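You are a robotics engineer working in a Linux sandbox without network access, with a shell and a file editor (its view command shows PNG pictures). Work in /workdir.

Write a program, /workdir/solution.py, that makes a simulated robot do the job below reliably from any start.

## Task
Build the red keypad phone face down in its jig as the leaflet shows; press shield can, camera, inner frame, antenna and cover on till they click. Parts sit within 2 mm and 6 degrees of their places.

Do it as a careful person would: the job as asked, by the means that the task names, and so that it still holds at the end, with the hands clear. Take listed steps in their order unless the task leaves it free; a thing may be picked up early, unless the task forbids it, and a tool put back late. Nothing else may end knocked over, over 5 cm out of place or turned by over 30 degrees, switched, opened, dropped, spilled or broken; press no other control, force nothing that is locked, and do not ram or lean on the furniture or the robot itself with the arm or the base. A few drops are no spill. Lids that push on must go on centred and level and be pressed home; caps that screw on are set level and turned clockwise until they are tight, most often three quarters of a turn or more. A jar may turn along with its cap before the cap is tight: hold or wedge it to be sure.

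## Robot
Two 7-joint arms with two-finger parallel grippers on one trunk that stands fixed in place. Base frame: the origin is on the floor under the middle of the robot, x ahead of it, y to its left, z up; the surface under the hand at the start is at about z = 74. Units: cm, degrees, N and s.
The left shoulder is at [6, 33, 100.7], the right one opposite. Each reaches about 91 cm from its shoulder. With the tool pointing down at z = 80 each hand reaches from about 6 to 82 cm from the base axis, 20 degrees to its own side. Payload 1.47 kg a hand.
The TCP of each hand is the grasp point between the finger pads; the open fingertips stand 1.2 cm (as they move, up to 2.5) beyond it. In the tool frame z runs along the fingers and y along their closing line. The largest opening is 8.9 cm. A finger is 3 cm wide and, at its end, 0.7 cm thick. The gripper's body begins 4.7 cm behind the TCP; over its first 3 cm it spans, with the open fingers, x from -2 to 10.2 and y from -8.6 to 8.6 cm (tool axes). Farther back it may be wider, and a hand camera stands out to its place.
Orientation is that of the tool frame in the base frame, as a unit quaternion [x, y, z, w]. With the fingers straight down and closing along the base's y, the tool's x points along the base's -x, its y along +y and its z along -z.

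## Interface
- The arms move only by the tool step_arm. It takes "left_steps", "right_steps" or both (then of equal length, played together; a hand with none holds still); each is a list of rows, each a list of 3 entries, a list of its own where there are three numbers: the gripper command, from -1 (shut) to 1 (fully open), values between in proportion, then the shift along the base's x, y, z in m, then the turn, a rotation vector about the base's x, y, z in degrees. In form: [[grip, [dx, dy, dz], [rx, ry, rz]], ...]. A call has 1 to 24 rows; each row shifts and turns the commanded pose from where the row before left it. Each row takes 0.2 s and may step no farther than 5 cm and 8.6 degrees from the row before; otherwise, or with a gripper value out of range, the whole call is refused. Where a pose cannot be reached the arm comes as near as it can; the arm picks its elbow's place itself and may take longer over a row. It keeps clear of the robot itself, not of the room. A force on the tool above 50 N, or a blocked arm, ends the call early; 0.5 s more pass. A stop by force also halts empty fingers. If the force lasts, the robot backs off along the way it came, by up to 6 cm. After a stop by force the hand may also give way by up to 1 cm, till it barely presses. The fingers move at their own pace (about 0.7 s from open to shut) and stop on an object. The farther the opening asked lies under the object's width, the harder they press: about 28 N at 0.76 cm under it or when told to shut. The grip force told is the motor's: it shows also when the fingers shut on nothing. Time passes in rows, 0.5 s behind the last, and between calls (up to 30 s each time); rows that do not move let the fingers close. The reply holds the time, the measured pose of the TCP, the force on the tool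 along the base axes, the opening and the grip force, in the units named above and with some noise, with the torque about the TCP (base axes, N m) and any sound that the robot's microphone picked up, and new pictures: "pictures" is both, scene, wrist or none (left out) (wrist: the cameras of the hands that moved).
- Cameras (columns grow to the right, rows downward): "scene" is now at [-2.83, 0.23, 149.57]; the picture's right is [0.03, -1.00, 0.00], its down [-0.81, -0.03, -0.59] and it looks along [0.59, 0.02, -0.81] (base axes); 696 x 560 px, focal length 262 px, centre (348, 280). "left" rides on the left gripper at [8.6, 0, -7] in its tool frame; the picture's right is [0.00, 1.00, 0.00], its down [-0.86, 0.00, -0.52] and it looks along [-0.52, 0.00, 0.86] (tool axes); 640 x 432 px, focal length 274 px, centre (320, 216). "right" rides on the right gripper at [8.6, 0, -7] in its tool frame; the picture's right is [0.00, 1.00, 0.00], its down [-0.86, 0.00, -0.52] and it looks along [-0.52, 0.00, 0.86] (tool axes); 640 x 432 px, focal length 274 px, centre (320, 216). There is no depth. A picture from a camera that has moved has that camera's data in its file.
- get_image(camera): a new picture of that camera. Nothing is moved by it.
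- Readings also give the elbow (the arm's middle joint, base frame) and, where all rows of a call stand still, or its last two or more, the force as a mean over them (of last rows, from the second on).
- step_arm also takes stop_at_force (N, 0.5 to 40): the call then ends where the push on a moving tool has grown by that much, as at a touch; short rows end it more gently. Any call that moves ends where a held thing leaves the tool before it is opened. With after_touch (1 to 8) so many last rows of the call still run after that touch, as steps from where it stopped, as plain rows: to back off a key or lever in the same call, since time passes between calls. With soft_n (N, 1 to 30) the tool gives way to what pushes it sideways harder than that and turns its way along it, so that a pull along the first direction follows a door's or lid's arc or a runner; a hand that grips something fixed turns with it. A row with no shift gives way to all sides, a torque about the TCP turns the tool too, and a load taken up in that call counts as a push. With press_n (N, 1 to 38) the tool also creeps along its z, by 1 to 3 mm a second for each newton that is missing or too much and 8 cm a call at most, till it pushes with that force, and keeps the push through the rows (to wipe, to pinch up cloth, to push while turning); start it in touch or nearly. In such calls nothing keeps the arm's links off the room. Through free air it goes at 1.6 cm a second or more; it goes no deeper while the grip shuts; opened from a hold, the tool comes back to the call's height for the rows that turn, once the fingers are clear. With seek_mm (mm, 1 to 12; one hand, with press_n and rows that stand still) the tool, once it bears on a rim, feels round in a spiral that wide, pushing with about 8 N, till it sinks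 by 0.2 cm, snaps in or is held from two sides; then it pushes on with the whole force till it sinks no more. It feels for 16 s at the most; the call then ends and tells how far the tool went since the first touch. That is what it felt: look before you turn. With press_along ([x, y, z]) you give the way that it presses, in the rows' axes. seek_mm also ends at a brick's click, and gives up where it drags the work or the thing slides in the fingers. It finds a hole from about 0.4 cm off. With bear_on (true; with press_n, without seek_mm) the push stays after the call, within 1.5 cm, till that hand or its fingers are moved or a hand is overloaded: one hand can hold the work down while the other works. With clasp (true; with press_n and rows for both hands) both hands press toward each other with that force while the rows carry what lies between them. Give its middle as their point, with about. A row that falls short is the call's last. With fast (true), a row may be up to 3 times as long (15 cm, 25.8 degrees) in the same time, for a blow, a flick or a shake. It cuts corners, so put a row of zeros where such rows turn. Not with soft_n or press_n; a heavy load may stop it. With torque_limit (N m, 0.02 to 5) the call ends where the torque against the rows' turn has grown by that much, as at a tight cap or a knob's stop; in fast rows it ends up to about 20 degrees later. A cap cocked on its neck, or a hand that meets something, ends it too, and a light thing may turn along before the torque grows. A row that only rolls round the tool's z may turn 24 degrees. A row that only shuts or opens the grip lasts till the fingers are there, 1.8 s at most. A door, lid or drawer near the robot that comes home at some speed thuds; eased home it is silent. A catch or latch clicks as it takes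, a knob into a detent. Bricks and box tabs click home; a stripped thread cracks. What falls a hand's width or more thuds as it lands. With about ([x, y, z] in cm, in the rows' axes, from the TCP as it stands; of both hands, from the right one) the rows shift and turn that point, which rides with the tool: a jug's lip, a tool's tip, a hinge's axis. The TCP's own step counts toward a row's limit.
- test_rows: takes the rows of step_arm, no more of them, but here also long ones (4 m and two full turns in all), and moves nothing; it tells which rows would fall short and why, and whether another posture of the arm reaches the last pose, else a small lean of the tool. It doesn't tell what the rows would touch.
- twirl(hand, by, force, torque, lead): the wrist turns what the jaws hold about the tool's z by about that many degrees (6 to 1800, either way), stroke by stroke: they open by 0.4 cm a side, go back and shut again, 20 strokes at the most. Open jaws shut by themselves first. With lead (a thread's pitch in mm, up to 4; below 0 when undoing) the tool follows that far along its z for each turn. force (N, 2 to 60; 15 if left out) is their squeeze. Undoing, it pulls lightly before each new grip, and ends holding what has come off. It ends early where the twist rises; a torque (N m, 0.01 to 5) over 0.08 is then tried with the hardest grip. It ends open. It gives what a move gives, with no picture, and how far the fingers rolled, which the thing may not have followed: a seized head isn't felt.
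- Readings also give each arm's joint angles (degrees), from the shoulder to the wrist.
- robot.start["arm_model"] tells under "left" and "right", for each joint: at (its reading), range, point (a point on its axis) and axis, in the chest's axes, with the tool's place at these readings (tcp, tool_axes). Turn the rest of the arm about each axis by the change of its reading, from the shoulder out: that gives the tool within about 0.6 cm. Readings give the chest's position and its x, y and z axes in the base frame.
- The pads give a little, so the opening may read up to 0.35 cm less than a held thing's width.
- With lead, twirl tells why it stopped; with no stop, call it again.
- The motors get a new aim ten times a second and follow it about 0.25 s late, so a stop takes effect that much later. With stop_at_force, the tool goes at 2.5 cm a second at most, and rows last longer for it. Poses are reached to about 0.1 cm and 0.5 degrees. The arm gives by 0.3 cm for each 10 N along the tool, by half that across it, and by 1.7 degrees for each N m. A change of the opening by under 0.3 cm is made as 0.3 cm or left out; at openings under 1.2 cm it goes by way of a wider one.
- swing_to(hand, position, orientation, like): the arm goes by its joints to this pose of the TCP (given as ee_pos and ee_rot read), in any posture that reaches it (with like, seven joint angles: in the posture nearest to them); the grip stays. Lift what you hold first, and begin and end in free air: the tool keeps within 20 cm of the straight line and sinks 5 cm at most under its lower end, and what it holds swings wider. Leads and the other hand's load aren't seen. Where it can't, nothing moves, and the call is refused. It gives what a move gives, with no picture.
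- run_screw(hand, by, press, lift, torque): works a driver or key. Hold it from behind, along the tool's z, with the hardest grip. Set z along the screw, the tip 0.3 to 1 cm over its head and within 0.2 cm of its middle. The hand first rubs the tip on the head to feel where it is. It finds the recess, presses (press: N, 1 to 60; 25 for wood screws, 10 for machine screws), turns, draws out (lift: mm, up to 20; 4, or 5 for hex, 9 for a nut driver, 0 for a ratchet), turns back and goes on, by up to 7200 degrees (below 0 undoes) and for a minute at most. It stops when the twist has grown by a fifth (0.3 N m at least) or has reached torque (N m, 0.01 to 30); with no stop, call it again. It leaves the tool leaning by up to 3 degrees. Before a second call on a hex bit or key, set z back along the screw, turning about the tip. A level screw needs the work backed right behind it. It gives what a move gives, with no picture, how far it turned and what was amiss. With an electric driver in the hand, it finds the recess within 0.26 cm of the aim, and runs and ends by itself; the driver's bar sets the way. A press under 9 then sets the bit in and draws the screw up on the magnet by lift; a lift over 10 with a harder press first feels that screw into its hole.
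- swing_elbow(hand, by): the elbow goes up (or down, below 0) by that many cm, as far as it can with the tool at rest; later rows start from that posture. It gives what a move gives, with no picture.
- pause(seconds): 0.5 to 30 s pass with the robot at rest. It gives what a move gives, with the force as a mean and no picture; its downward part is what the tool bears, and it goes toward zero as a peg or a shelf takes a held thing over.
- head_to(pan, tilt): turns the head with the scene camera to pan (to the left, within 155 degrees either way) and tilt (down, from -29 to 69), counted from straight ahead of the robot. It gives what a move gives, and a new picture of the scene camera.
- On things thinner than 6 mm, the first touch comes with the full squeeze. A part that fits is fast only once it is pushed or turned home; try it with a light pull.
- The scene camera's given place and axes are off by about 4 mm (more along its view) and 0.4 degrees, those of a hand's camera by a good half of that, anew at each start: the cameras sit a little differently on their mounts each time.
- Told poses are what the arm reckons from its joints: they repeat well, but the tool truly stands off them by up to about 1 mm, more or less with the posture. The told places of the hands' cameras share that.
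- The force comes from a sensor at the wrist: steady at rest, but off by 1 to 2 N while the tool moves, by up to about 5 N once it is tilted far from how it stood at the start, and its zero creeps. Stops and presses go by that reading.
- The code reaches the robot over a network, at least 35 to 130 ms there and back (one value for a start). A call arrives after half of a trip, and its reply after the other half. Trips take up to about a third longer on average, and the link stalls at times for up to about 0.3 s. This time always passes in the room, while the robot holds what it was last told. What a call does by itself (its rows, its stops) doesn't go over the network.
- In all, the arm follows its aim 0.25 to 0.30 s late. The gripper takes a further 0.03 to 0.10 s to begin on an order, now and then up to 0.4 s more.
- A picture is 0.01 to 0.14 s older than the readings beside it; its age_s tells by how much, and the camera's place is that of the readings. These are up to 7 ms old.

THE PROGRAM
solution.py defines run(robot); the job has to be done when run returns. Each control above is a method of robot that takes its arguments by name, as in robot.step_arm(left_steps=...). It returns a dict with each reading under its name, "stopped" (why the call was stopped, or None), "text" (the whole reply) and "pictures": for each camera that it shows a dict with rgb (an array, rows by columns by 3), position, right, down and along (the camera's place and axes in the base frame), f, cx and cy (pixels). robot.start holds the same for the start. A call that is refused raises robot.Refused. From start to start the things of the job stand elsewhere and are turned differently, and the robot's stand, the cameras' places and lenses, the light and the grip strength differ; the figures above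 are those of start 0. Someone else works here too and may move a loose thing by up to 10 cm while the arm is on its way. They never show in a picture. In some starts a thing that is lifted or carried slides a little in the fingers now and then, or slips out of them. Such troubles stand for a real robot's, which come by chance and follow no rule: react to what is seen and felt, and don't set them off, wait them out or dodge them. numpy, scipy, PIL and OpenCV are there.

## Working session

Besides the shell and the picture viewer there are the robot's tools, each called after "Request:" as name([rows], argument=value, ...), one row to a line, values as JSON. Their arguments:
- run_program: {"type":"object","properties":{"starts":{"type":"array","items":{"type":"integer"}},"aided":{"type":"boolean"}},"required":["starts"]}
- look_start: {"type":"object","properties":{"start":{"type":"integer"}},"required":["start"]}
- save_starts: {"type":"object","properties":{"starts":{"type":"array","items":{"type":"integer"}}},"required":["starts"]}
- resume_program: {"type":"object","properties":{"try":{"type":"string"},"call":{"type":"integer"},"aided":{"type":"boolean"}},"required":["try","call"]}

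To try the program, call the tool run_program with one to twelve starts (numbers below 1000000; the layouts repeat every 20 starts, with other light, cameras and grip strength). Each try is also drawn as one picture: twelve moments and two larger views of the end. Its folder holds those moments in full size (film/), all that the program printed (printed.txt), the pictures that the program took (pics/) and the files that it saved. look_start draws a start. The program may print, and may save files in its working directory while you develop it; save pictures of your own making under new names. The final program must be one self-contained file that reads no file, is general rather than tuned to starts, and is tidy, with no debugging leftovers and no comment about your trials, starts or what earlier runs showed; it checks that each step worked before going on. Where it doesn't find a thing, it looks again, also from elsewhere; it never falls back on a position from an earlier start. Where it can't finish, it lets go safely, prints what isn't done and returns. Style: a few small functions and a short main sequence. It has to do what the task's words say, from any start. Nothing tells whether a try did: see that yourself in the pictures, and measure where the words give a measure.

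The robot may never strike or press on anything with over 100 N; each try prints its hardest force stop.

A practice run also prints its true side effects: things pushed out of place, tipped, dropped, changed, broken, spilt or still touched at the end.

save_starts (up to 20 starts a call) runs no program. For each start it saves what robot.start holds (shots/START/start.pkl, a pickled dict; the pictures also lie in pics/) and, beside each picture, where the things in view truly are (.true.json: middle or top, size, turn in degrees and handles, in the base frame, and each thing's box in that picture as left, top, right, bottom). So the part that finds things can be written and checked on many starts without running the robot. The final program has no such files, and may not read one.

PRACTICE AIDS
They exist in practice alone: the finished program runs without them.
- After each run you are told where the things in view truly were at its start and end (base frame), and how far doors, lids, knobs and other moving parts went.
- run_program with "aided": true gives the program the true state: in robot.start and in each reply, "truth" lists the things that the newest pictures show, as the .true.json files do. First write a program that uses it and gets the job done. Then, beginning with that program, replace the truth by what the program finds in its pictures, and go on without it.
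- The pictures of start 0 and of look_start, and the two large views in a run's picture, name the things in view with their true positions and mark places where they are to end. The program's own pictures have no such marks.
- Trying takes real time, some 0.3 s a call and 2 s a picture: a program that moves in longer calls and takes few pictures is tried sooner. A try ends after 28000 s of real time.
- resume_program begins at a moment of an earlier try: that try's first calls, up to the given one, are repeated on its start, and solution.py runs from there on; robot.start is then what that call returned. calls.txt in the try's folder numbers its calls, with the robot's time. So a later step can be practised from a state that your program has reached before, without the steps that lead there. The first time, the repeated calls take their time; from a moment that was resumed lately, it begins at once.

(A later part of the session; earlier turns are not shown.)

```bash
cd /workdir; cat > truth.py <<'E'
import json,glob,sys
def things(s):
    d={}
    for f in glob.glob(f'shots/{s}/pics/*.true.json'):
        for t in json.load(open(f))['things']: d[t['name']]=t
    return d
if __name__=='__main__':
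  for s in range(20):
    print('==',s)
    for n,t in sorted(things(s).items()):
        print('  %-22s'%n,t['centre'],t['size'],t['yaw'],t['tilt'],t['foot_top_z'], {k:v for k,v in t.items() if k not in('name','centre','size','yaw','tilt','foot_top_z','box')} or '')
E
python3 truth.py
```

```text
== 0
  blue job board         [50.0, -6.0, 75.9] [68.0, 32.0, 3.8] -90.0 0 [74.0, 77.8] 
  blue vibration motor   [59.0, -24.5, 75.6] [0.7, 1.5, 0.7] -90.0 0 [75.3, 75.9] 
  gold earpiece          [52.0, -24.5, 75.5] [1.6, 0.9, 0.4] -90.0 0 [75.3, 75.7] 
  green main board       [54.5, 12.5, 75.5] [5.0, 12.0, 0.4] -90.0 0 [75.3, 75.7] 
  grey inner frame       [54.5, 4.0, 75.0] [5.1, 12.1, 0.8] -90.0 0 [74.6, 75.4] 
  orange antenna         [59.0, -32.0, 75.5] [2.6, 0.8, 0.5] -90.0 0 [75.3, 75.8] 
  red battery cover      [49.9, 25.2, 75.4] [5.6, 12.6, 1.5] 81.0 0 [74.6, 76.1] 
  red face shell         [54.0, -6.0, 75.9] [5.6, 12.6, 1.4] -90.0 0 [75.2, 76.6] 
  round loudspeaker      [52.0, -16.5, 75.5] [2.0, 2.0, 0.4] -90.0 0 [75.3, 75.7] 
  shield can             [59.0, -16.5, 75.2] [3.0, 2.2, 0.3] -90.0 0 [75.1, 75.4] 
  small screen           [41.0, 12.5, 75.5] [3.8, 4.6, 0.3] -90.0 0 [75.3, 75.6] 
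  square camera          [66.5, -22.1, 74.8] [1.2, 1.2, 0.9] 137.0 30 [74.0, 75.6] 
  white battery pack     [41.0, 4.0, 75.5] [3.6, 5.2, 0.5] -90.0 0 [75.3, 75.8] 
  white keymat           [43.0, -16.5, 75.5] [4.5, 4.6, 0.5] -90.0 0 [75.3, 75.8] 
  yellow sim card        [44.5, -25.0, 75.3] [2.5, 1.5, 0.1] -90.0 0 [75.3, 75.4] 
== 1
  blue job board         [50.0, -1.0, 75.9] [68.0, 32.0, 3.8] -90.0 0 [74.0, 77.8] 
  blue vibration motor   [59.0, -19.5, 75.6] [0.7, 1.5, 0.7] -90.0 0 [75.3, 75.9] 
  gold earpiece          [52.0, -19.5, 75.5] [1.6, 0.9, 0.4] -90.0 0 [75.3, 75.7] 
  green main board       [54.5, 17.5, 75.5] [5.0, 12.0, 0.4] -90.0 0 [75.3, 75.7] 
  grey inner frame       [54.5, 9.0, 75.0] [5.1, 12.1, 0.8] -90.0 0 [74.6, 75.4] 
  orange antenna         [59.0, -27.0, 75.5] [2.6, 0.8, 0.5] -90.0 0 [75.3, 75.8] 
  red battery cover      [60.8, 29.0, 75.4] [5.6, 12.6, 1.5] 78.0 0 [74.6, 76.1] 
  red face shell         [54.0, -1.0, 75.9] [5.6, 12.6, 1.4] -90.0 0 [75.2, 76.6] 
  round loudspeaker      [52.0, -11.5, 75.5] [2.0, 2.0, 0.4] -90.0 0 [75.3, 75.7] 
  shield can             [59.0, -11.5, 75.2] [3.0, 2.2, 0.3] -90.0 0 [75.1, 75.4] 
  small screen           [41.0, 17.5, 75.5] [3.8, 4.6, 0.3] -90.0 0 [75.3, 75.6] 
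  square camera          [56.2, -26.7, 75.0] [1.2, 1.2, 0.9] 30.0 0 [74.6, 75.5] 
  white battery pack     [41.0, 9.0, 75.5] [3.6, 5.2, 0.5] -90.0 0 [75.3, 75.8] 
  white keymat           [43.0, -11.5, 75.5] [4.5, 4.6, 0.5] -90.0 0 [75.3, 75.8] 
  yellow sim card        [44.5, -20.0, 75.3] [2.5, 1.5, 0.1] -90.0 0 [75.3, 75.4] 
== 2
  blue job board         [45.0, -6.0, 75.9] [68.0, 32.0, 3.8] -90.0 0 [74.0, 77.8] 
  blue vibration motor   [54.0, -24.5, 75.6] [0.7, 1.5, 0.7] -90.0 0 [75.3, 75.9] 
  gold earpiece          [47.0, -24.5, 75.5] [1.6, 0.9, 0.4] -90.0 0 [75.3, 75.7] 
  green main board       [49.5, 12.5, 75.5] [5.0, 12.0, 0.4] -90.0 0 [75.3, 75.7] 
  grey inner frame       [49.5, 4.0, 75.0] [5.1, 12.1, 0.8] -90.0 0 [74.6, 75.4] 
  keypad phone leaflet   [73.6, 4.4, 87.3] [42.0, 19.3, 26.5] -88.0 0 [74.0, 100.5] 
  orange antenna         [54.0, -32.0, 75.5] [2.6, 0.8, 0.5] -90.0 0 [75.3, 75.8] 
  red battery cover      [46.4, 26.0, 75.4] [5.6, 12.6, 1.5] 180.0 0 [74.6, 76.1] 
  red face shell         [49.0, -6.0, 75.9] [5.6, 12.6, 1.4] -90.0 0 [75.2, 76.6] 
  round loudspeaker      [47.0, -16.5, 75.5] [2.0, 2.0, 0.4] -90.0 0 [75.3, 75.7] 
  shield can             [54.0, -16.5, 75.2] [3.0, 2.2, 0.3] -90.0 0 [75.1, 75.4] 
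  small screen           [36.0, 12.5, 75.5] [3.8, 4.6, 0.3] -90.0 0 [75.3, 75.6] 
  square camera          [33.7, -8.9, 75.0] [1.2, 1.2, 0.9] -37.0 0 [74.6, 75.5] 
  white battery pack     [36.0, 4.0, 75.5] [3.6, 5.2, 0.5] -90.0 0 [75.3, 75.8] 
  white keymat           [38.0, -16.5, 75.5] [4.5, 4.6, 0.5] -90.0 0 [75.3, 75.8] 
  yellow sim card        [39.5, -25.0, 75.3] [2.5, 1.5, 0.1] -90.0 0 [75.3, 75.4] 
== 3
  blue job board         [40.0, 4.0, 75.9] [68.0, 32.0, 3.8] -90.0 0 [74.0, 77.8] 
  blue vibration motor   [49.0, -14.5, 75.6] [0.7, 1.5, 0.7] -90.0 0 [75.3, 75.9] 
  gold earpiece          [42.0, -14.5, 75.5] [1.6, 0.9, 0.4] -90.0 0 [75.3, 75.7] 
  green main board       [44.5, 22.5, 75.5] [5.0, 12.0, 0.4] -90.0 0 [75.3, 75.7] 
  grey inner frame       [48.1, 14.5, 75.0] [5.1, 12.1, 0.8] -102.0 0 [74.6, 75.4] 
  keypad phone leaflet   [70.9, -0.2, 87.3] [42.0, 19.3, 26.5] -94.0 0 [74.0, 100.5] 
  orange antenna         [49.0, -22.0, 75.5] [2.6, 0.8, 0.5] -90.0 0 [75.3, 75.8] 
  red battery cover      [51.6, 36.4, 75.4] [5.6, 12.6, 1.5] 138.0 0 [74.6, 76.1] 
  red face shell         [44.0, 4.0, 75.9] [5.6, 12.6, 1.4] -90.0 0 [75.2, 76.6] 
  round loudspeaker      [42.0, -6.5, 75.5] [2.0, 2.0, 0.4] -90.0 0 [75.3, 75.7] 
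  shield can             [49.0, -6.5, 75.2] [3.0, 2.2, 0.3] -90.0 0 [75.1, 75.4] 
  small screen           [31.0, 22.5, 75.5] [3.8, 4.6, 0.3] -90.0 0 [75.3, 75.6] 
  square camera          [53.6, -9.6, 75.0] [1.2, 1.2, 0.9] -133.0 0 [74.6, 75.5] 
  white battery pack     [31.0, 14.0, 75.5] [3.6, 5.2, 0.5] -90.0 0 [75.3, 75.8] 
  white keymat           [33.0, -6.5, 75.5] [4.5, 4.6, 0.5] -90.0 0 [75.3, 75.8] 
  yellow sim card        [34.5, -15.0, 75.3] [2.5, 1.5, 0.1] -90.0 0 [75.3, 75.4] 
== 4
  blue job board         [40.0, 9.0, 75.9] [68.0, 32.0, 3.8] -90.0 0 [74.0, 77.8] 
  blue vibration motor   [49.0, -9.5, 75.6] [0.7, 1.5, 0.7] -90.0 0 [75.3, 75.9] 
  gold earpiece          [42.0, -9.5, 75.5] [1.6, 0.9, 0.4] -90.0 0 [75.3, 75.7] 
  green main board       [44.5, 27.5, 75.5] [5.0, 12.0, 0.4] -90.0 0 [75.3, 75.7] 
  grey inner frame       [51.7, 36.6, 75.0] [5.1, 12.1, 0.8] -71.0 0 [74.6, 75.4] 
  keypad phone leaflet   [68.8, 6.1, 87.3] [42.0, 19.3, 26.5] -91.0 0 [74.0, 100.5] 
  orange antenna         [49.0, -17.0, 75.5] [2.6, 0.8, 0.5] -90.0 0 [75.3, 75.8] 
  red battery cover      [33.2, 38.1, 75.4] [5.6, 12.6, 1.5] -153.0 0 [74.6, 76.1] 
  red face shell         [44.0, 9.0, 75.9] [5.6, 12.6, 1.4] -90.0 0 [75.2, 76.6] 
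  round loudspeaker      [42.0, -1.5, 75.5] [2.0, 2.0, 0.4] -90.0 0 [75.3, 75.7] 
  shield can             [49.0, -1.5, 75.2] [3.0, 2.2, 0.3] -90.0 0 [75.1, 75.4] 
  small screen           [31.0, 27.5, 75.5] [3.8, 4.6, 0.3] -90.0 0 [75.3, 75.6] 
  white battery pack     [31.0, 19.0, 75.5] [3.6, 5.2, 0.5] -90.0 0 [75.3, 75.8] 
  white keymat           [33.0, -1.5, 75.5] [4.5, 4.6, 0.5] -90.0 0 [75.3, 75.8] 
  yellow sim card        [34.5, -10.0, 75.3] [2.5, 1.5, 0.1] -90.0 0 [75.3, 75.4] 
== 5
  blue job board         [55.0, -6.0, 75.9] [68.0, 32.0, 3.8] -90.0 0 [74.0, 77.8] 
  blue vibration motor   [64.0, -24.5, 75.6] [0.7, 1.5, 0.7] -90.0 0 [75.3, 75.9] 
  gold earpiece          [57.0, -24.5, 75.5] [1.6, 0.9, 0.4] -90.0 0 [75.3, 75.7] 
  green main board       [59.5, 12.5, 75.5] [5.0, 12.0, 0.4] -90.0 0 [75.3, 75.7] 
  grey inner frame       [59.5, 4.0, 75.0] [5.1, 12.1, 0.8] -90.0 0 [74.6, 75.4] 
  orange antenna         [64.0, -32.0, 75.5] [2.6, 0.8, 0.5] -90.0 0 [75.3, 75.8] 
  red battery cover      [63.8, 28.5, 75.3] [5.6, 12.6, 1.5] -179.0 5 [74.0, 76.6] 
  red face shell         [59.0, -6.0, 75.9] [5.6, 12.6, 1.4] -90.0 0 [75.2, 76.6] 
  round loudspeaker      [57.0, -16.5, 75.5] [2.0, 2.0, 0.4] -90.0 0 [75.3, 75.7] 
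  shield can             [64.0, -16.5, 75.2] [3.0, 2.2, 0.3] -90.0 0 [75.1, 75.4] 
  small screen           [46.0, 12.5, 75.5] [3.8, 4.6, 0.3] -90.0 0 [75.3, 75.6] 
  square camera          [43.3, -6.2, 75.0] [1.2, 1.2, 0.9] 83.0 0 [74.6, 75.5] 
  white battery pack     [46.0, 4.0, 75.5] [3.6, 5.2, 0.5] -90.0 0 [75.3, 75.8] 
  white keymat           [48.0, -16.5, 75.5] [4.5, 4.6, 0.5] -90.0 0 [75.3, 75.8] 
  yellow sim card        [49.5, -25.0, 75.3] [2.5, 1.5, 0.1] -90.0 0 [75.3, 75.4] 
== 6
  blue job board         [40.0, -1.0, 75.9] [68.0, 32.0, 3.8] -90.0 0 [74.0, 77.8] 
  blue vibration motor   [49.0, -19.5, 75.6] [0.7, 1.5, 0.7] -90.0 0 [75.3, 75.9] 
  gold earpiece          [42.0, -19.5, 75.5] [1.6, 0.9, 0.4] -90.0 0 [75.3, 75.7] 
  green main board       [44.5, 17.5, 75.5] [5.0, 12.0, 0.4] -90.0 0 [75.3, 75.7] 
  grey inner frame       [44.5, 9.0, 75.0] [5.1, 12.1, 0.8] -90.0 0 [74.6, 75.4] 
  keypad phone leaflet   [67.9, -1.2, 87.3] [42.0, 19.3, 26.5] -88.0 0 [74.0, 100.5] 
  orange antenna         [49.0, -27.0, 75.5] [2.6, 0.8, 0.5] -90.0 0 [75.3, 75.8] 
  red battery cover      [49.7, 30.0, 75.4] [5.6, 12.6, 1.5] -144.0 0 [74.6, 76.1] 
  red face shell         [44.0, -1.0, 75.9] [5.6, 12.6, 1.4] -90.0 0 [75.2, 76.6] 
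  round loudspeaker      [42.0, -11.5, 75.5] [2.0, 2.0, 0.4] -90.0 0 [75.3, 75.7] 
  shield can             [49.0, -11.5, 75.2] [3.0, 2.2, 0.3] -90.0 0 [75.1, 75.4] 
  small screen           [31.0, 17.5, 75.5] [3.8, 4.6, 0.3] -90.0 0 [75.3, 75.6] 
  white battery pack     [31.0, 9.0, 75.5] [3.6, 5.2, 0.5] -90.0 0 [75.3, 75.8] 
  white keymat           [33.0, -11.5, 75.5] [4.5, 4.6, 0.5] -90.0 0 [75.3, 75.8] 
  yellow sim card        [34.5, -20.0, 75.3] [2.5, 1.5, 0.1] -90.0 0 [75.3, 75.4] 
== 7
  blue job board         [40.0, 4.0, 75.9] [68.0, 32.0, 3.8] -90.0 0 [74.0, 77.8] 
  blue vibration motor   [49.0, -14.5, 75.6] [0.7, 1.5, 0.7] -90.0 0 [75.3, 75.9] 
  gold earpiece          [42.0, -14.5, 75.5] [1.6, 0.9, 0.4] -90.0 0 [75.3, 75.7] 
  green main board       [44.5, 22.5, 75.5] [5.0, 12.0, 0.4] -90.0 0 [75.3, 75.7] 
  grey inner frame       [48.3, 13.7, 75.0] [5.1, 12.1, 0.8] -103.0 0 [74.6, 75.4] 
  keypad phone leaflet   [70.7, 1.6, 87.3] [42.0, 19.3, 26.5] -98.0 0 [74.0, 100.5] 
  orange antenna         [49.0, -22.0, 75.5] [2.6, 0.8, 0.5] -90.0 0 [75.3, 75.8] 
  red battery cover      [44.6, 34.1, 75.4] [5.6, 12.6, 1.5] 69.0 0 [74.6, 76.1] 
  red face shell         [44.0, 4.0, 75.9] [5.6, 12.6, 1.4] -90.0 0 [75.2, 76.6] 
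  round loudspeaker      [42.0, -6.5, 75.5] [2.0, 2.0, 0.4] -90.0 0 [75.3, 75.7] 
  shield can             [49.0, -6.5, 75.2] [3.0, 2.2, 0.3] -90.0 0 [75.1, 75.4] 
  small screen           [31.0, 22.5, 75.5] [3.8, 4.6, 0.3] -90.0 0 [75.3, 75.6] 
  white battery pack     [31.0, 14.0, 75.5] [3.6, 5.2, 0.5] -90.0 0 [75.3, 75.8] 
  white keymat           [33.0, -6.5, 75.5] [4.5, 4.6, 0.5] -90.0 0 [75.3, 75.8] 
  yellow sim card        [34.5, -15.0, 75.3] [2.5, 1.5, 0.1] -90.0 0 [75.3, 75.4] 
== 8
  blue job board         [45.0, -6.0, 75.9] [68.0, 32.0, 3.8] -90.0 0 [74.0, 77.8] 
  blue vibration motor   [54.0, -24.5, 75.6] [0.7, 1.5, 0.7] -90.0 0 [75.3, 75.9] 
  gold earpiece          [47.0, -24.5, 75.5] [1.6, 0.9, 0.4] -90.0 0 [75.3, 75.7] 
  green main board       [49.5, 12.5, 75.5] [5.0, 12.0, 0.4] -90.0 0 [75.3, 75.7] 
  grey inner frame       [49.5, 4.0, 75.0] [5.1, 12.1, 0.8] -90.0 0 [74.6, 75.4] 
  keypad phone leaflet   [76.1, 3.5, 87.3] [42.0, 19.3, 26.5] -94.0 0 [74.0, 100.5] 
  orange antenna         [54.0, -32.0, 75.5] [2.6, 0.8, 0.5] -90.0 0 [75.3, 75.8] 
  red battery cover      [54.0, 21.0, 75.4] [5.6, 12.6, 1.5] 99.0 0 [74.6, 76.1] 
  red face shell         [49.0, -6.0, 75.9] [5.6, 12.6, 1.4] -90.0 0 [75.2, 76.6] 
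  round loudspeaker      [47.0, -16.5, 75.5] [2.0, 2.0, 0.4] -90.0 0 [75.3, 75.7] 
  shield can             [54.0, -16.5, 75.2] [3.0, 2.2, 0.3] -90.0 0 [75.1, 75.4] 
  small screen           [36.0, 12.5, 75.5] [3.8, 4.6, 0.3] -90.0 0 [75.3, 75.6] 
  white battery pack     [36.0, 4.0, 75.5] [3.6, 5.2, 0.5] -90.0 0 [75.3, 75.8] 
  white keymat           [38.0, -16.5, 75.5] [4.5, 4.6, 0.5] -90.0 0 [75.3, 75.8] 
  yellow sim card        [39.5, -25.0, 75.3] [2.5, 1.5, 0.1] -90.0 0 [75.3, 75.4] 
== 9
  blue job board         [40.0, -11.0, 75.9] [68.0, 32.0, 3.8] -90.0 0 [74.0, 77.8] 
  blue vibration motor   [49.0, -29.5, 75.6] [0.7, 1.5, 0.7] -90.0 0 [75.3, 75.9] 
  gold earpiece          [42.0, -29.5, 75.5] [1.6, 0.9, 0.4] -90.0 0 [75.3, 75.7] 
  green main board       [44.5, 7.5, 75.5] [5.0, 12.0, 0.4] -90.0 0 [75.3, 75.7] 
  grey inner frame       [47.9, 22.6, 75.0] [5.1, 12.1, 0.8] -148.0 0 [74.6, 75.4] 
  keypad phone leaflet   [70.6, -10.8, 87.3] [42.0, 19.3, 26.5] -93.0 0 [74.0, 100.5] 
  orange antenna         [49.0, -37.0, 75.5] [2.6, 0.8, 0.5] -90.0 0 [75.3, 75.8] 
  red battery cover      [32.2, 16.9, 75.4] [5.6, 12.6, 1.5] 111.0 0 [74.6, 76.1] 
  red face shell         [44.0, -11.0, 75.9] [5.6, 12.6, 1.4] -90.0 0 [75.2, 76.6] 
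  round loudspeaker      [42.0, -21.5, 75.5] [2.0, 2.0, 0.4] -90.0 0 [75.3, 75.7] 
  shield can             [49.0, -21.5, 75.2] [3.0, 2.2, 0.3] -90.0 0 [75.1, 75.4] 
  small screen           [31.0, 7.5, 75.5] [3.8, 4.6, 0.3] -90.0 0 [75.3, 75.6] 
  square camera          [52.7, -33.5, 75.0] [1.2, 1.2, 0.9] -12.0 0 [74.6, 75.5] 
  white battery pack     [31.0, -1.0, 75.5] [3.6, 5.2, 0.5] -90.0 0 [75.3, 75.8] 
  white keymat           [33.0, -21.5, 75.5] [4.5, 4.6, 0.5] -90.0 0 [75.3, 75.8] 
  yellow sim card        [34.5, -30.0, 75.3] [2.5, 1.5, 0.1] -90.0 0 [75.3, 75.4] 
== 10
  blue job board         [40.0, -6.0, 75.9] [68.0, 32.0, 3.8] -90.0 0 [74.0, 77.8] 
  blue vibration motor   [49.0, -24.5, 75.6] [0.7, 1.5, 0.7] -90.0 0 [75.3, 75.9] 
  gold earpiece          [42.0, -24.5, 75.5] [1.6, 0.9, 0.4] -90.0 0 [75.3, 75.7] 
  green main board       [44.5, 12.5, 75.5] [5.0, 12.0, 0.4] -90.0 0 [75.3, 75.7] 
  grey inner frame       [44.5, 4.0, 75.0] [5.1, 12.1, 0.8] -90.0 0 [74.6, 75.4] 
  keypad phone leaflet   [70.6, 1.1, 87.3] [42.0, 19.3, 26.5] -92.0 0 [74.0, 100.5] 
  orange antenna         [49.0, -32.0, 75.5] [2.6, 0.8, 0.5] -90.0 0 [75.3, 75.8] 
  red battery cover      [35.1, 21.2, 75.4] [5.6, 12.6, 1.5] 81.0 0 [74.6, 76.1] 
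  red face shell         [44.0, -6.0, 75.9] [5.6, 12.6, 1.4] -90.0 0 [75.2, 76.6] 
  round loudspeaker      [42.0, -16.5, 75.5] [2.0, 2.0, 0.4] -90.0 0 [75.3, 75.7] 
  shield can             [49.0, -16.5, 75.2] [3.0, 2.2, 0.3] -90.0 0 [75.1, 75.4] 
  small screen           [31.0, 12.5, 75.5] [3.8, 4.6, 0.3] -90.0 0 [75.3, 75.6] 
  square camera          [30.3, -26.4, 75.0] [1.2, 1.2, 0.9] -162.0 0 [74.6, 75.5] 
  white battery pack     [31.0, 4.0, 75.5] [3.6, 5.2, 0.5] -90.0 0 [75.3, 75.8] 
  white keymat           [33.0, -16.5, 75.5] [4.5, 4.6, 0.5] -90.0 0 [75.3, 75.8] 
  yellow sim card        [34.5, -25.0, 75.3] [2.5, 1.5, 0.1] -90.0 0 [75.3, 75.4] 
== 11
  blue job board         [40.0, -1.0, 75.9] [68.0, 32.0, 3.8] -90.0 0 [74.0, 77.8] 
  blue vibration motor   [49.0, -19.5, 75.6] [0.7, 1.5, 0.7] -90.0 0 [75.3, 75.9] 
  gold earpiece          [42.0, -19.5, 75.5] [1.6, 0.9, 0.4] -90.0 0 [75.3, 75.7] 
  green main board       [44.5, 17.5, 75.5] [5.0, 12.0, 0.4] -90.0 0 [75.3, 75.7] 
  grey inner frame       [48.0, 9.7, 75.0] [5.1, 12.1, 0.8] 82.0 0 [74.6, 75.4] 
  keypad phone leaflet   [70.6, -3.4, 87.3] [42.0, 19.3, 26.5] -93.0 0 [74.0, 100.5] 
  orange antenna         [49.0, -27.0, 75.5] [2.6, 0.8, 0.5] -90.0 0 [75.3, 75.8] 
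  red battery cover      [51.4, 32.5, 75.1] [5.6, 12.6, 1.5] 64.0 7 [74.0, 76.2] 
  red face shell         [44.0, -1.0, 75.9] [5.6, 12.6, 1.4] -90.0 0 [75.2, 76.6] 
  round loudspeaker      [42.0, -11.5, 75.5] [2.0, 2.0, 0.4] -90.0 0 [75.3, 75.7] 
  shield can             [49.0, -11.5, 75.2] [3.0, 2.2, 0.3] -90.0 0 [75.1, 75.4] 
  small screen           [31.0, 17.5, 75.5] [3.8, 4.6, 0.3] -90.0 0 [75.3, 75.6] 
  white battery pack     [31.0, 9.0, 75.5] [3.6, 5.2, 0.5] -90.0 0 [75.3, 75.8] 
  white keymat           [33.0, -11.5, 75.5] [4.5, 4.6, 0.5] -90.0 0 [75.3, 75.8] 
  yellow sim card        [34.5, -20.0, 75.3] [2.5, 1.5, 0.1] -90.0 0 [75.3, 75.4] 
== 12
  blue job board         [40.0, -6.0, 75.9] [68.0, 32.0, 3.8] -90.0 0 [74.0, 77.8] 
  blue vibration motor   [49.0, -24.5, 75.6] [0.7, 1.5, 0.7] -90.0 0 [75.3, 75.9] 
  gold earpiece          [42.0, -24.5, 75.5] [1.6, 0.9, 0.4] -90.0 0 [75.3, 75.7] 
  green main board       [44.5, 12.5, 75.5] [5.0, 12.0, 0.4] -90.0 0 [75.3, 75.7] 
  grey inner frame       [44.5, 4.0, 75.0] [5.1, 12.1, 0.8] -90.0 0 [74.6, 75.4] 
  keypad phone leaflet   [70.7, -11.7, 87.3] [42.0, 19.3, 26.5] -90.0 0 [74.0, 100.5] 
  orange antenna         [49.0, -32.0, 75.5] [2.6, 0.8, 0.5] -90.0 0 [75.3, 75.8] 
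  red battery cover      [39.1, 24.9, 75.4] [5.6, 12.6, 1.5] -141.0 0 [74.6, 76.1] 
  red face shell         [44.0, -6.0, 75.9] [5.6, 12.6, 1.4] -90.0 0 [75.2, 76.6] 
  round loudspeaker      [42.0, -16.5, 75.5] [2.0, 2.0, 0.4] -90.0 0 [75.3, 75.7] 
  shield can             [49.0, -16.5, 75.2] [3.0, 2.2, 0.3] -90.0 0 [75.1, 75.4] 
  small screen           [31.0, 12.5, 75.5] [3.8, 4.6, 0.3] -90.0 0 [75.3, 75.6] 
  square camera          [31.3, -28.1, 75.0] [1.2, 1.2, 0.9] 76.0 0 [74.6, 75.5] 
  white battery pack     [31.0, 4.0, 75.5] [3.6, 5.2, 0.5] -90.0 0 [75.3, 75.8] 
  white keymat           [33.0, -16.5, 75.5] [4.5, 4.6, 0.5] -90.0 0 [75.3, 75.8] 
  yellow sim card        [34.5, -25.0, 75.3] [2.5, 1.5, 0.1] -90.0 0 [75.3, 75.4] 
== 13
  blue job board         [45.0, -1.0, 75.9] [68.0, 32.0, 3.8] -90.0 0 [74.0, 77.8] 
  blue vibration motor   [54.0, -19.5, 75.6] [0.7, 1.5, 0.7] -90.0 0 [75.3, 75.9] 
  gold earpiece          [47.0, -19.5, 75.5] [1.6, 0.9, 0.4] -90.0 0 [75.3, 75.7] 
  green main board       [49.5, 17.5, 75.5] [5.0, 12.0, 0.4] -90.0 0 [75.3, 75.7] 
  grey inner frame       [49.5, 9.0, 75.0] [5.1, 12.1, 0.8] -90.0 0 [74.6, 75.4] 
  orange antenna         [54.0, -27.0, 75.5] [2.6, 0.8, 0.5] -90.0 0 [75.3, 75.8] 
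  red battery cover      [46.8, 28.8, 75.4] [5.6, 12.6, 1.5] 50.0 0 [74.6, 76.1] 
  red face shell         [49.0, -1.0, 75.9] [5.6, 12.6, 1.4] -90.0 0 [75.2, 76.6] 
  round loudspeaker      [47.0, -11.5, 75.5] [2.0, 2.0, 0.4] -90.0 0 [75.3, 75.7] 
  shield can             [54.0, -11.5, 75.2] [3.0, 2.2, 0.3] -90.0 0 [75.1, 75.4] 
  small screen           [36.0, 17.5, 75.5] [3.8, 4.6, 0.3] -90.0 0 [75.3, 75.6] 
  square camera          [60.4, -26.1, 75.0] [1.2, 1.2, 0.9] 168.0 0 [74.6, 75.5] 
  white battery pack     [36.0, 9.0, 75.5] [3.6, 5.2, 0.5] -90.0 0 [75.3, 75.8] 
  white keymat           [38.0, -11.5, 75.5] [4.5, 4.6, 0.5] -90.0 0 [75.3, 75.8] 
  yellow sim card        [39.5, -20.0, 75.3] [2.5, 1.5, 0.1] -90.0 0 [75.3, 75.4] 
== 14
  blue job board         [40.0, -6.0, 75.9] [68.0, 32.0, 3.8] -90.0 0 [74.0, 77.8] 
  blue vibration motor   [49.0, -24.5, 75.6] [0.7, 1.5, 0.7] -90.0 0 [75.3, 75.9] 
  gold earpiece          [42.0, -24.5, 75.5] [1.6, 0.9, 0.4] -90.0 0 [75.3, 75.7] 
  green main board       [44.5, 12.5, 75.5] [5.0, 12.0, 0.4] -90.0 0 [75.3, 75.7] 
  grey inner frame       [44.5, 4.0, 75.0] [5.1, 12.1, 0.8] -90.0 0 [74.6, 75.4] 
  keypad phone leaflet   [69.1, 2.0, 87.3] [42.0, 19.3, 26.5] -86.0 0 [74.0, 100.5] 
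  orange antenna         [49.0, -32.0, 75.5] [2.6, 0.8, 0.5] -90.0 0 [75.3, 75.8] 
  red battery cover      [46.9, 22.1, 75.4] [5.6, 12.6, 1.5] -77.0 0 [74.6, 76.1] 
  red face shell         [44.0, -6.0, 75.9] [5.6, 12.6, 1.4] -90.0 0 [75.2, 76.6] 
  round loudspeaker      [42.0, -16.5, 75.5] [2.0, 2.0, 0.4] -90.0 0 [75.3, 75.7] 
  shield can             [49.0, -16.5, 75.2] [3.0, 2.2, 0.3] -90.0 0 [75.1, 75.4] 
  small screen           [31.0, 12.5, 75.5] [3.8, 4.6, 0.3] -90.0 0 [75.3, 75.6] 
  white battery pack     [31.0, 4.0, 75.5] [3.6, 5.2, 0.5] -90.0 0 [75.3, 75.8] 
  white keymat           [33.0, -16.5, 75.5] [4.5, 4.6, 0.5] -90.0 0 [75.3, 75.8] 
  yellow sim card        [34.5, -25.0, 75.3] [2.5, 1.5, 0.1] -90.0 0 [75.3, 75.4] 
== 15
  blue job board         [55.0, -6.0, 75.9] [68.0, 32.0, 3.8] -90.0 0 [74.0, 77.8] 
  blue vibration motor   [64.0, -24.5, 75.6] [0.7, 1.5, 0.7] -90.0 0 [75.3, 75.9] 
  gold earpiece          [57.0, -24.5, 75.5] [1.6, 0.9, 0.4] -90.0 0 [75.3, 75.7] 
  green main board       [59.5, 12.5, 75.5] [5.0, 12.0, 0.4] -90.0 0 [75.3, 75.7] 
  grey inner frame       [59.5, 4.0, 75.0] [5.1, 12.1, 0.8] -90.0 0 [74.6, 75.4] 
  orange antenna         [64.0, -32.0, 75.5] [2.6, 0.8, 0.5] -90.0 0 [75.3, 75.8] 
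  red battery cover      [57.2, 23.7, 75.4] [5.6, 12.6, 1.5] 71.0 0 [74.6, 76.1] 
  red face shell         [59.0, -6.0, 75.9] [5.6, 12.6, 1.4] -90.0 0 [75.2, 76.6] 
  round loudspeaker      [57.0, -16.5, 75.5] [2.0, 2.0, 0.4] -90.0 0 [75.3, 75.7] 
  shield can             [64.0, -16.5, 75.2] [3.0, 2.2, 0.3] -90.0 0 [75.1, 75.4] 
  small screen           [46.0, 12.5, 75.5] [3.8, 4.6, 0.3] -90.0 0 [75.3, 75.6] 
  square camera          [68.8, -17.2, 75.0] [1.2, 1.2, 0.9] -45.0 0 [74.6, 75.5] 
  white battery pack     [46.0, 4.0, 75.5] [3.6, 5.2, 0.5] -90.0 0 [75.3, 75.8] 
  white keymat           [48.0, -16.5, 75.5] [4.5, 4.6, 0.5] -90.0 0 [75.3, 75.8] 
  yellow sim card        [49.5, -25.0, 75.3] [2.5, 1.5, 0.1] -90.0 0 [75.3, 75.4] 
== 16
  blue job board         [40.0, 9.0, 75.9] [68.0, 32.0, 3.8] -90.0 0 [74.0, 77.8] 
  blue vibration motor   [49.0, -9.5, 75.6] [0.7, 1.5, 0.7] -90.0 0 [75.3, 75.9] 
  gold earpiece          [42.0, -9.5, 75.5] [1.6, 0.9, 0.4] -90.0 0 [75.3, 75.7] 
  green main board       [44.5, 27.5, 75.5] [5.0, 12.0, 0.4] -90.0 0 [75.3, 75.7] 
  grey inner frame       [44.5, 19.0, 75.0] [5.1, 12.1, 0.8] -90.0 0 [74.6, 75.4] 
  keypad phone leaflet   [69.9, 1.3, 87.3] [42.0, 19.3, 26.5] -93.0 0 [74.0, 100.5] 
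  orange antenna         [49.0, -17.0, 75.5] [2.6, 0.8, 0.5] -90.0 0 [75.3, 75.8] 
  red battery cover      [40.7, 38.0, 75.4] [5.6, 12.6, 1.5] -117.0 0 [74.6, 76.1] 
  red face shell         [44.0, 9.0, 75.9] [5.6, 12.6, 1.4] -90.0 0 [75.2, 76.6] 
  round loudspeaker      [42.0, -1.5, 75.5] [2.0, 2.0, 0.4] -90.0 0 [75.3, 75.7] 
  shield can             [49.0, -1.5, 75.2] [3.0, 2.2, 0.3] -90.0 0 [75.1, 75.4] 
  small screen           [31.0, 27.5, 75.5] [3.8, 4.6, 0.3] -90.0 0 [75.3, 75.6] 
  square camera          [57.3, -21.4, 74.4] [1.2, 1.2, 0.9] -177.0 0 [74.0, 74.9] 
  white battery pack     [31.0, 19.0, 75.5] [3.6, 5.2, 0.5] -90.0 0 [75.3, 75.8] 
  white keymat           [33.0, -1.5, 75.5] [4.5, 4.6, 0.5] -90.0 0 [75.3, 75.8] 
  yellow sim card        [34.5, -10.0, 75.3] [2.5, 1.5, 0.1] -90.0 0 [75.3, 75.4] 
== 17
  blue job board         [65.0, -6.0, 75.9] [68.0, 32.0, 3.8] -90.0 0 [74.0, 77.8] 
  blue vibration motor   [74.0, -24.5, 75.6] [0.7, 1.5, 0.7] -90.0 0 [75.3, 75.9] 
  gold earpiece          [67.0, -24.5, 75.5] [1.6, 0.9, 0.4] -90.0 0 [75.3, 75.7] 
  green main board       [69.5, 12.5, 75.5] [5.0, 12.0, 0.4] -90.0 0 [75.3, 75.7] 
  grey inner frame       [69.5, 4.0, 75.0] [5.1, 12.1, 0.8] -90.0 0 [74.6, 75.4] 
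  orange antenna         [74.0, -32.0, 75.5] [2.6, 0.8, 0.5] -90.0 0 [75.3, 75.8] 
  red battery cover      [60.8, 24.7, 75.4] [5.6, 12.6, 1.5] 131.0 0 [74.6, 76.1] 
  red face shell         [69.0, -6.0, 75.9] [5.6, 12.6, 1.4] -90.0 0 [75.2, 76.6] 
  round loudspeaker      [67.0, -16.5, 75.5] [2.0, 2.0, 0.4] -90.0 0 [75.3, 75.7] 
  shield can             [74.0, -16.5, 75.2] [3.0, 2.2, 0.3] -90.0 0 [75.1, 75.4] 
  small screen           [56.0, 12.5, 75.5] [3.8, 4.6, 0.3] -90.0 0 [75.3, 75.6] 
  square camera          [53.6, -10.8, 75.0] [1.2, 1.2, 0.9] -165.0 0 [74.6, 75.5] 
  white battery pack     [56.0, 4.0, 75.5] [3.6, 5.2, 0.5] -90.0 0 [75.3, 75.8] 
  white keymat           [58.0, -16.5, 75.5] [4.5, 4.6, 0.5] -90.0 0 [75.3, 75.8] 
  yellow sim card        [59.5, -25.0, 75.3] [2.5, 1.5, 0.1] -90.0 0 [75.3, 75.4] 
== 18
  blue job board         [40.0, -1.0, 75.9] [68.0, 32.0, 3.8] -90.0 0 [74.0, 77.8] 
  blue vibration motor   [49.0, -19.5, 75.6] [0.7, 1.5, 0.7] -90.0 0 [75.3, 75.9] 
  gold earpiece          [42.0, -19.5, 75.5] [1.6, 0.9, 0.4] -90.0 0 [75.3, 75.7] 
  green main board       [44.5, 17.5, 75.5] [5.0, 12.0, 0.4] -90.0 0 [75.3, 75.7] 
  grey inner frame       [44.5, 9.0, 75.0] [5.1, 12.1, 0.8] -90.0 0 [74.6, 75.4] 
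  keypad phone leaflet   [70.5, 4.0, 87.3] [42.0, 19.3, 26.5] -95.0 0 [74.0, 100.5] 
  orange antenna         [49.0, -27.0, 75.5] [2.6, 0.8, 0.5] -90.0 0 [75.3, 75.8] 
  red battery cover      [41.8, 30.1, 75.4] [5.6, 12.6, 1.5] -72.0 0 [74.6, 76.1] 
  red face shell         [44.0, -1.0, 75.9] [5.6, 12.6, 1.4] -90.0 0 [75.2, 76.6] 
  round loudspeaker      [42.0, -11.5, 75.5] [2.0, 2.0, 0.4] -90.0 0 [75.3, 75.7] 
  shield can             [49.0, -11.5, 75.2] [3.0, 2.2, 0.3] -90.0 0 [75.1, 75.4] 
  small screen           [31.0, 17.5, 75.5] [3.8, 4.6, 0.3] -90.0 0 [75.3, 75.6] 
  square camera          [39.7, -15.6, 75.0] [1.2, 1.2, 0.9] -101.0 0 [74.6, 75.5] 
  white battery pack     [31.0, 9.0, 75.5] [3.6, 5.2, 0.5] -90.0 0 [75.3, 75.8] 
  white keymat           [33.0, -11.5, 75.5] [4.5, 4.6, 0.5] -90.0 0 [75.3, 75.8] 
  yellow sim card        [34.5, -20.0, 75.3] [2.5, 1.5, 0.1] -90.0 0 [75.3, 75.4] 
== 19
  blue job board         [45.0, -1.0, 75.9] [68.0, 32.0, 3.8] -90.0 0 [74.0, 77.8] 
  blue vibration motor   [54.0, -19.5, 75.6] [0.7, 1.5, 0.7] -90.0 0 [75.3, 75.9] 
  gold earpiece          [47.0, -19.5, 75.5] [1.6, 0.9, 0.4] -90.0 0 [75.3, 75.7] 
  green main board       [49.5, 17.5, 75.5] [5.0, 12.0, 0.4] -90.0 0 [75.3, 75.7] 
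  grey inner frame       [53.2, 29.9, 75.0] [5.1, 12.1, 0.8] -121.0 0 [74.6, 75.4] 
  keypad phone leaflet   [75.4, -9.4, 87.3] [42.0, 19.3, 26.5] -98.0 0 [74.0, 100.5] 
  orange antenna         [54.0, -27.0, 75.5] [2.6, 0.8, 0.5] -90.0 0 [75.3, 75.8] 
  red battery cover      [33.3, 25.8, 75.4] [5.6, 12.6, 1.5] -77.0 0 [74.6, 76.1] 
  red face shell         [49.0, -1.0, 75.9] [5.6, 12.6, 1.4] -90.0 0 [75.2, 76.6] 
  round loudspeaker      [47.0, -11.5, 75.5] [2.0, 2.0, 0.4] -90.0 0 [75.3, 75.7] 
  shield can             [54.0, -11.5, 75.2] [3.0, 2.2, 0.3] -90.0 0 [75.1, 75.4] 
  small screen           [36.0, 17.5, 75.5] [3.8, 4.6, 0.3] -90.0 0 [75.3, 75.6] 
  square camera          [51.0, -23.6, 75.0] [1.2, 1.2, 0.9] 110.0 0 [74.6, 75.5] 
  white battery pack     [36.0, 9.0, 75.5] [3.6, 5.2, 0.5] -90.0 0 [75.3, 75.8] 
  white keymat           [38.0, -11.5, 75.5] [4.5, 4.6, 0.5] -90.0 0 [75.3, 75.8] 
  yellow sim card        [39.5, -20.0, 75.3] [2.5, 1.5, 0.1] -90.0 0 [75.3, 75.4] 
```

```bash
cd /workdir; mkdir -p v; cat > vw.py <<'E'
import pickle,cv2,sys,numpy as np
def load(s): return pickle.load(open(f'shots/{s}/start.pkl','rb'))
def save(name,rgb): cv2.imwrite(f'v/{name}.png',rgb[...,::-1])
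E
python3 -c "
from vw import *
d=load(3)
p=d['pictures']
save('a',cv2.resize(p['scene']['rgb'],None,fx=2,fy=2,interpolation=cv2.INTER_CUBIC))
save('b',np.vstack([cv2.resize(p[c]['rgb'],None,fx=2,fy=2,interpolation=cv2.INTER_CUBIC) for c in ('left','right')]))
for s in range(20):
    d=load(s); print(s,d['left_ee_pos'],d['right_ee_pos'],d['left_ee_rot'],d['right_ee_rot'],d['pictures']['scene']['position'],d['pictures']['left']['f'],d['pictures']['right']['f'],d['pictures']['scene']['f'],d['chest position'])
"
```

```text
0 [43.4, 15.98, 106.67] [38.85, -25.01, 109.48] [0.0, 1.0, 0.001, -0.001] [0.0, 1.0, -0.001, 0.001] [ -2.83   0.23 149.57] 274.1 274.1 262.1 [-0.0, -0.01, 100.71]
1 [42.41, 18.42, 106.92] [43.84, -23.51, 108.72] [0.0, 1.0, 0.0, -0.001] [0.0, 1.0, -0.001, 0.0] [ -2.23   1.17 150.55] 274.1 274.1 354.6 [-0.0, 0.0, 100.72]
2 [42.22, 18.96, 108.05] [42.74, -24.93, 101.97] [0.0, 1.0, 0.0, 0.0] [0.0, 1.0, 0.0, 0.0] [ -3.19   0.24 149.15] 274.1 274.1 355.1 [0.01, -0.0, 100.7]
3 [39.22, 24.58, 109.44] [43.91, -14.5, 99.4] [0.0, 1.0, 0.0, -0.001] [-0.001, 1.0, 0.0, 0.0] [ -3.27   1.43 149.2 ] 274.1 274.1 265.3 [0.0, -0.01, 100.7]
4 [41.91, 32.97, 104.0] [44.74, -11.8, 98.9] [-0.001, 1.0, -0.001, -0.002] [0.0, 1.0, 0.0, 0.0] [ -3.65   1.79 148.91] 274.1 274.1 267.5 [-0.0, -0.01, 100.69]
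5 [42.55, 18.14, 108.2] [42.8, -17.73, 107.64] [-0.001, 1.0, 0.0, -0.001] [0.0, 1.0, -0.001, 0.001] [ -2.69  -0.31 149.75] 274.1 274.1 345.8 [0.0, -0.0, 100.71]
6 [41.37, 20.66, 103.57] [44.95, -11.07, 98.62] [0.0, 1.0, 0.001, 0.0] [0.0, 1.0, 0.0, 0.0] [ -3.51   0.46 148.83] 274.1 274.1 262.4 [-0.01, -0.0, 100.7]
7 [41.7, 20.1, 107.3] [48.25, -11.63, 102.49] [-0.001, 1.0, 0.0, -0.001] [0.0, 1.0, 0.0, 0.0] [ -3.58   0.45 148.76] 274.1 274.1 323.6 [-0.0, 0.0, 100.71]
8 [44.76, 11.74, 101.32] [44.01, -26.2, 101.8] [-0.001, 1.0, 0.0, -0.001] [0.001, 1.0, 0.002, 0.0] [ -3.3   -0.36 149.04] 274.1 274.1 312.5 [0.0, 0.0, 100.68]
9 [45.75, 6.87, 103.68] [42.72, -36.93, 107.77] [0.0, 1.0, 0.0, 0.0] [-0.001, 1.0, 0.0, 0.0] [-3.4800e+00  1.0000e-01  1.4884e+02] 274.1 274.1 286.0 [-0.01, 0.03, 100.7]
10 [38.78, 5.45, 109.21] [44.5, -34.17, 105.93] [0.0, 1.0, 0.0, 0.0] [0.0, 1.0, 0.0, 0.0] [ -3.64  -1.07 148.77] 274.1 274.1 267.2 [0.0, 0.0, 100.69]
11 [48.74, 21.78, 99.67] [42.4, -18.56, 103.25] [0.0, 1.0, 0.0, 0.0] [-0.001, 1.0, 0.0, 0.0] [ -3.42   0.45 148.92] 274.1 274.1 288.3 [-0.02, 0.0, 100.71]
12 [48.45, 11.76, 102.41] [41.5, -27.11, 103.11] [0.0, 1.0, 0.0, 0.0] [0.0, 1.0, 0.0, 0.0] [-3.4700e+00 -5.0000e-02  1.4885e+02] 274.1 274.1 337.1 [-0.0, 0.01, 100.71]
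13 [36.66, 13.79, 109.22] [36.84, -13.28, 108.9] [-0.001, 1.0, 0.0, -0.001] [-0.001, 1.0, 0.0, 0.0] [-2.9900e+00  1.4000e-01  1.4937e+02] 274.1 274.1 343.0 [-0.0, -0.01, 100.72]
14 [47.1, 13.63, 105.43] [41.12, -21.23, 104.99] [0.001, 1.0, 0.0, 0.001] [0.0, 1.0, -0.001, 0.0] [ -3.61  -0.8  148.77] 274.1 274.1 290.4 [-0.0, 0.01, 100.71]
15 [45.02, 10.71, 102.18] [41.28, -20.91, 104.94] [-0.001, 1.0, 0.0, 0.0] [0.0, 1.0, 0.0, 0.001] [-2.4700e+00 -9.0000e-02  1.5004e+02] 274.1 274.1 265.3 [-0.02, -0.01, 100.72]
16 [43.87, 30.45, 105.0] [52.57, -9.22, 101.9] [0.0, 1.0, 0.0, 0.0] [-0.001, 1.0, 0.0, 0.0] [ -3.04   3.04 150.12] 274.1 274.1 300.7 [-0.01, 0.01, 100.7]
17 [51.73, 20.21, 98.67] [41.35, -20.79, 107.37] [0.001, 1.0, 0.0, 0.001] [0.0, 1.0, -0.001, 0.0] [ -2.42  -0.73 150.17] 274.1 274.1 349.3 [0.0, 0.0, 100.69]
18 [42.12, 19.16, 104.48] [36.83, -13.17, 107.78] [0.0, 1.0, 0.0, 0.0] [-0.001, 1.0, 0.001, 0.0] [ -3.45   1.16 148.98] 274.1 274.1 265.6 [-0.0, 0.01, 100.68]
19 [41.79, 19.93, 102.87] [55.06, -26.54, 98.96] [-0.001, 1.0, 0.0, 0.0] [-0.001, 1.0, 0.0, 0.0] [ -3.3    0.17 149.04] 274.1 274.1 297.5 [0.01, 0.01, 100.72]
```

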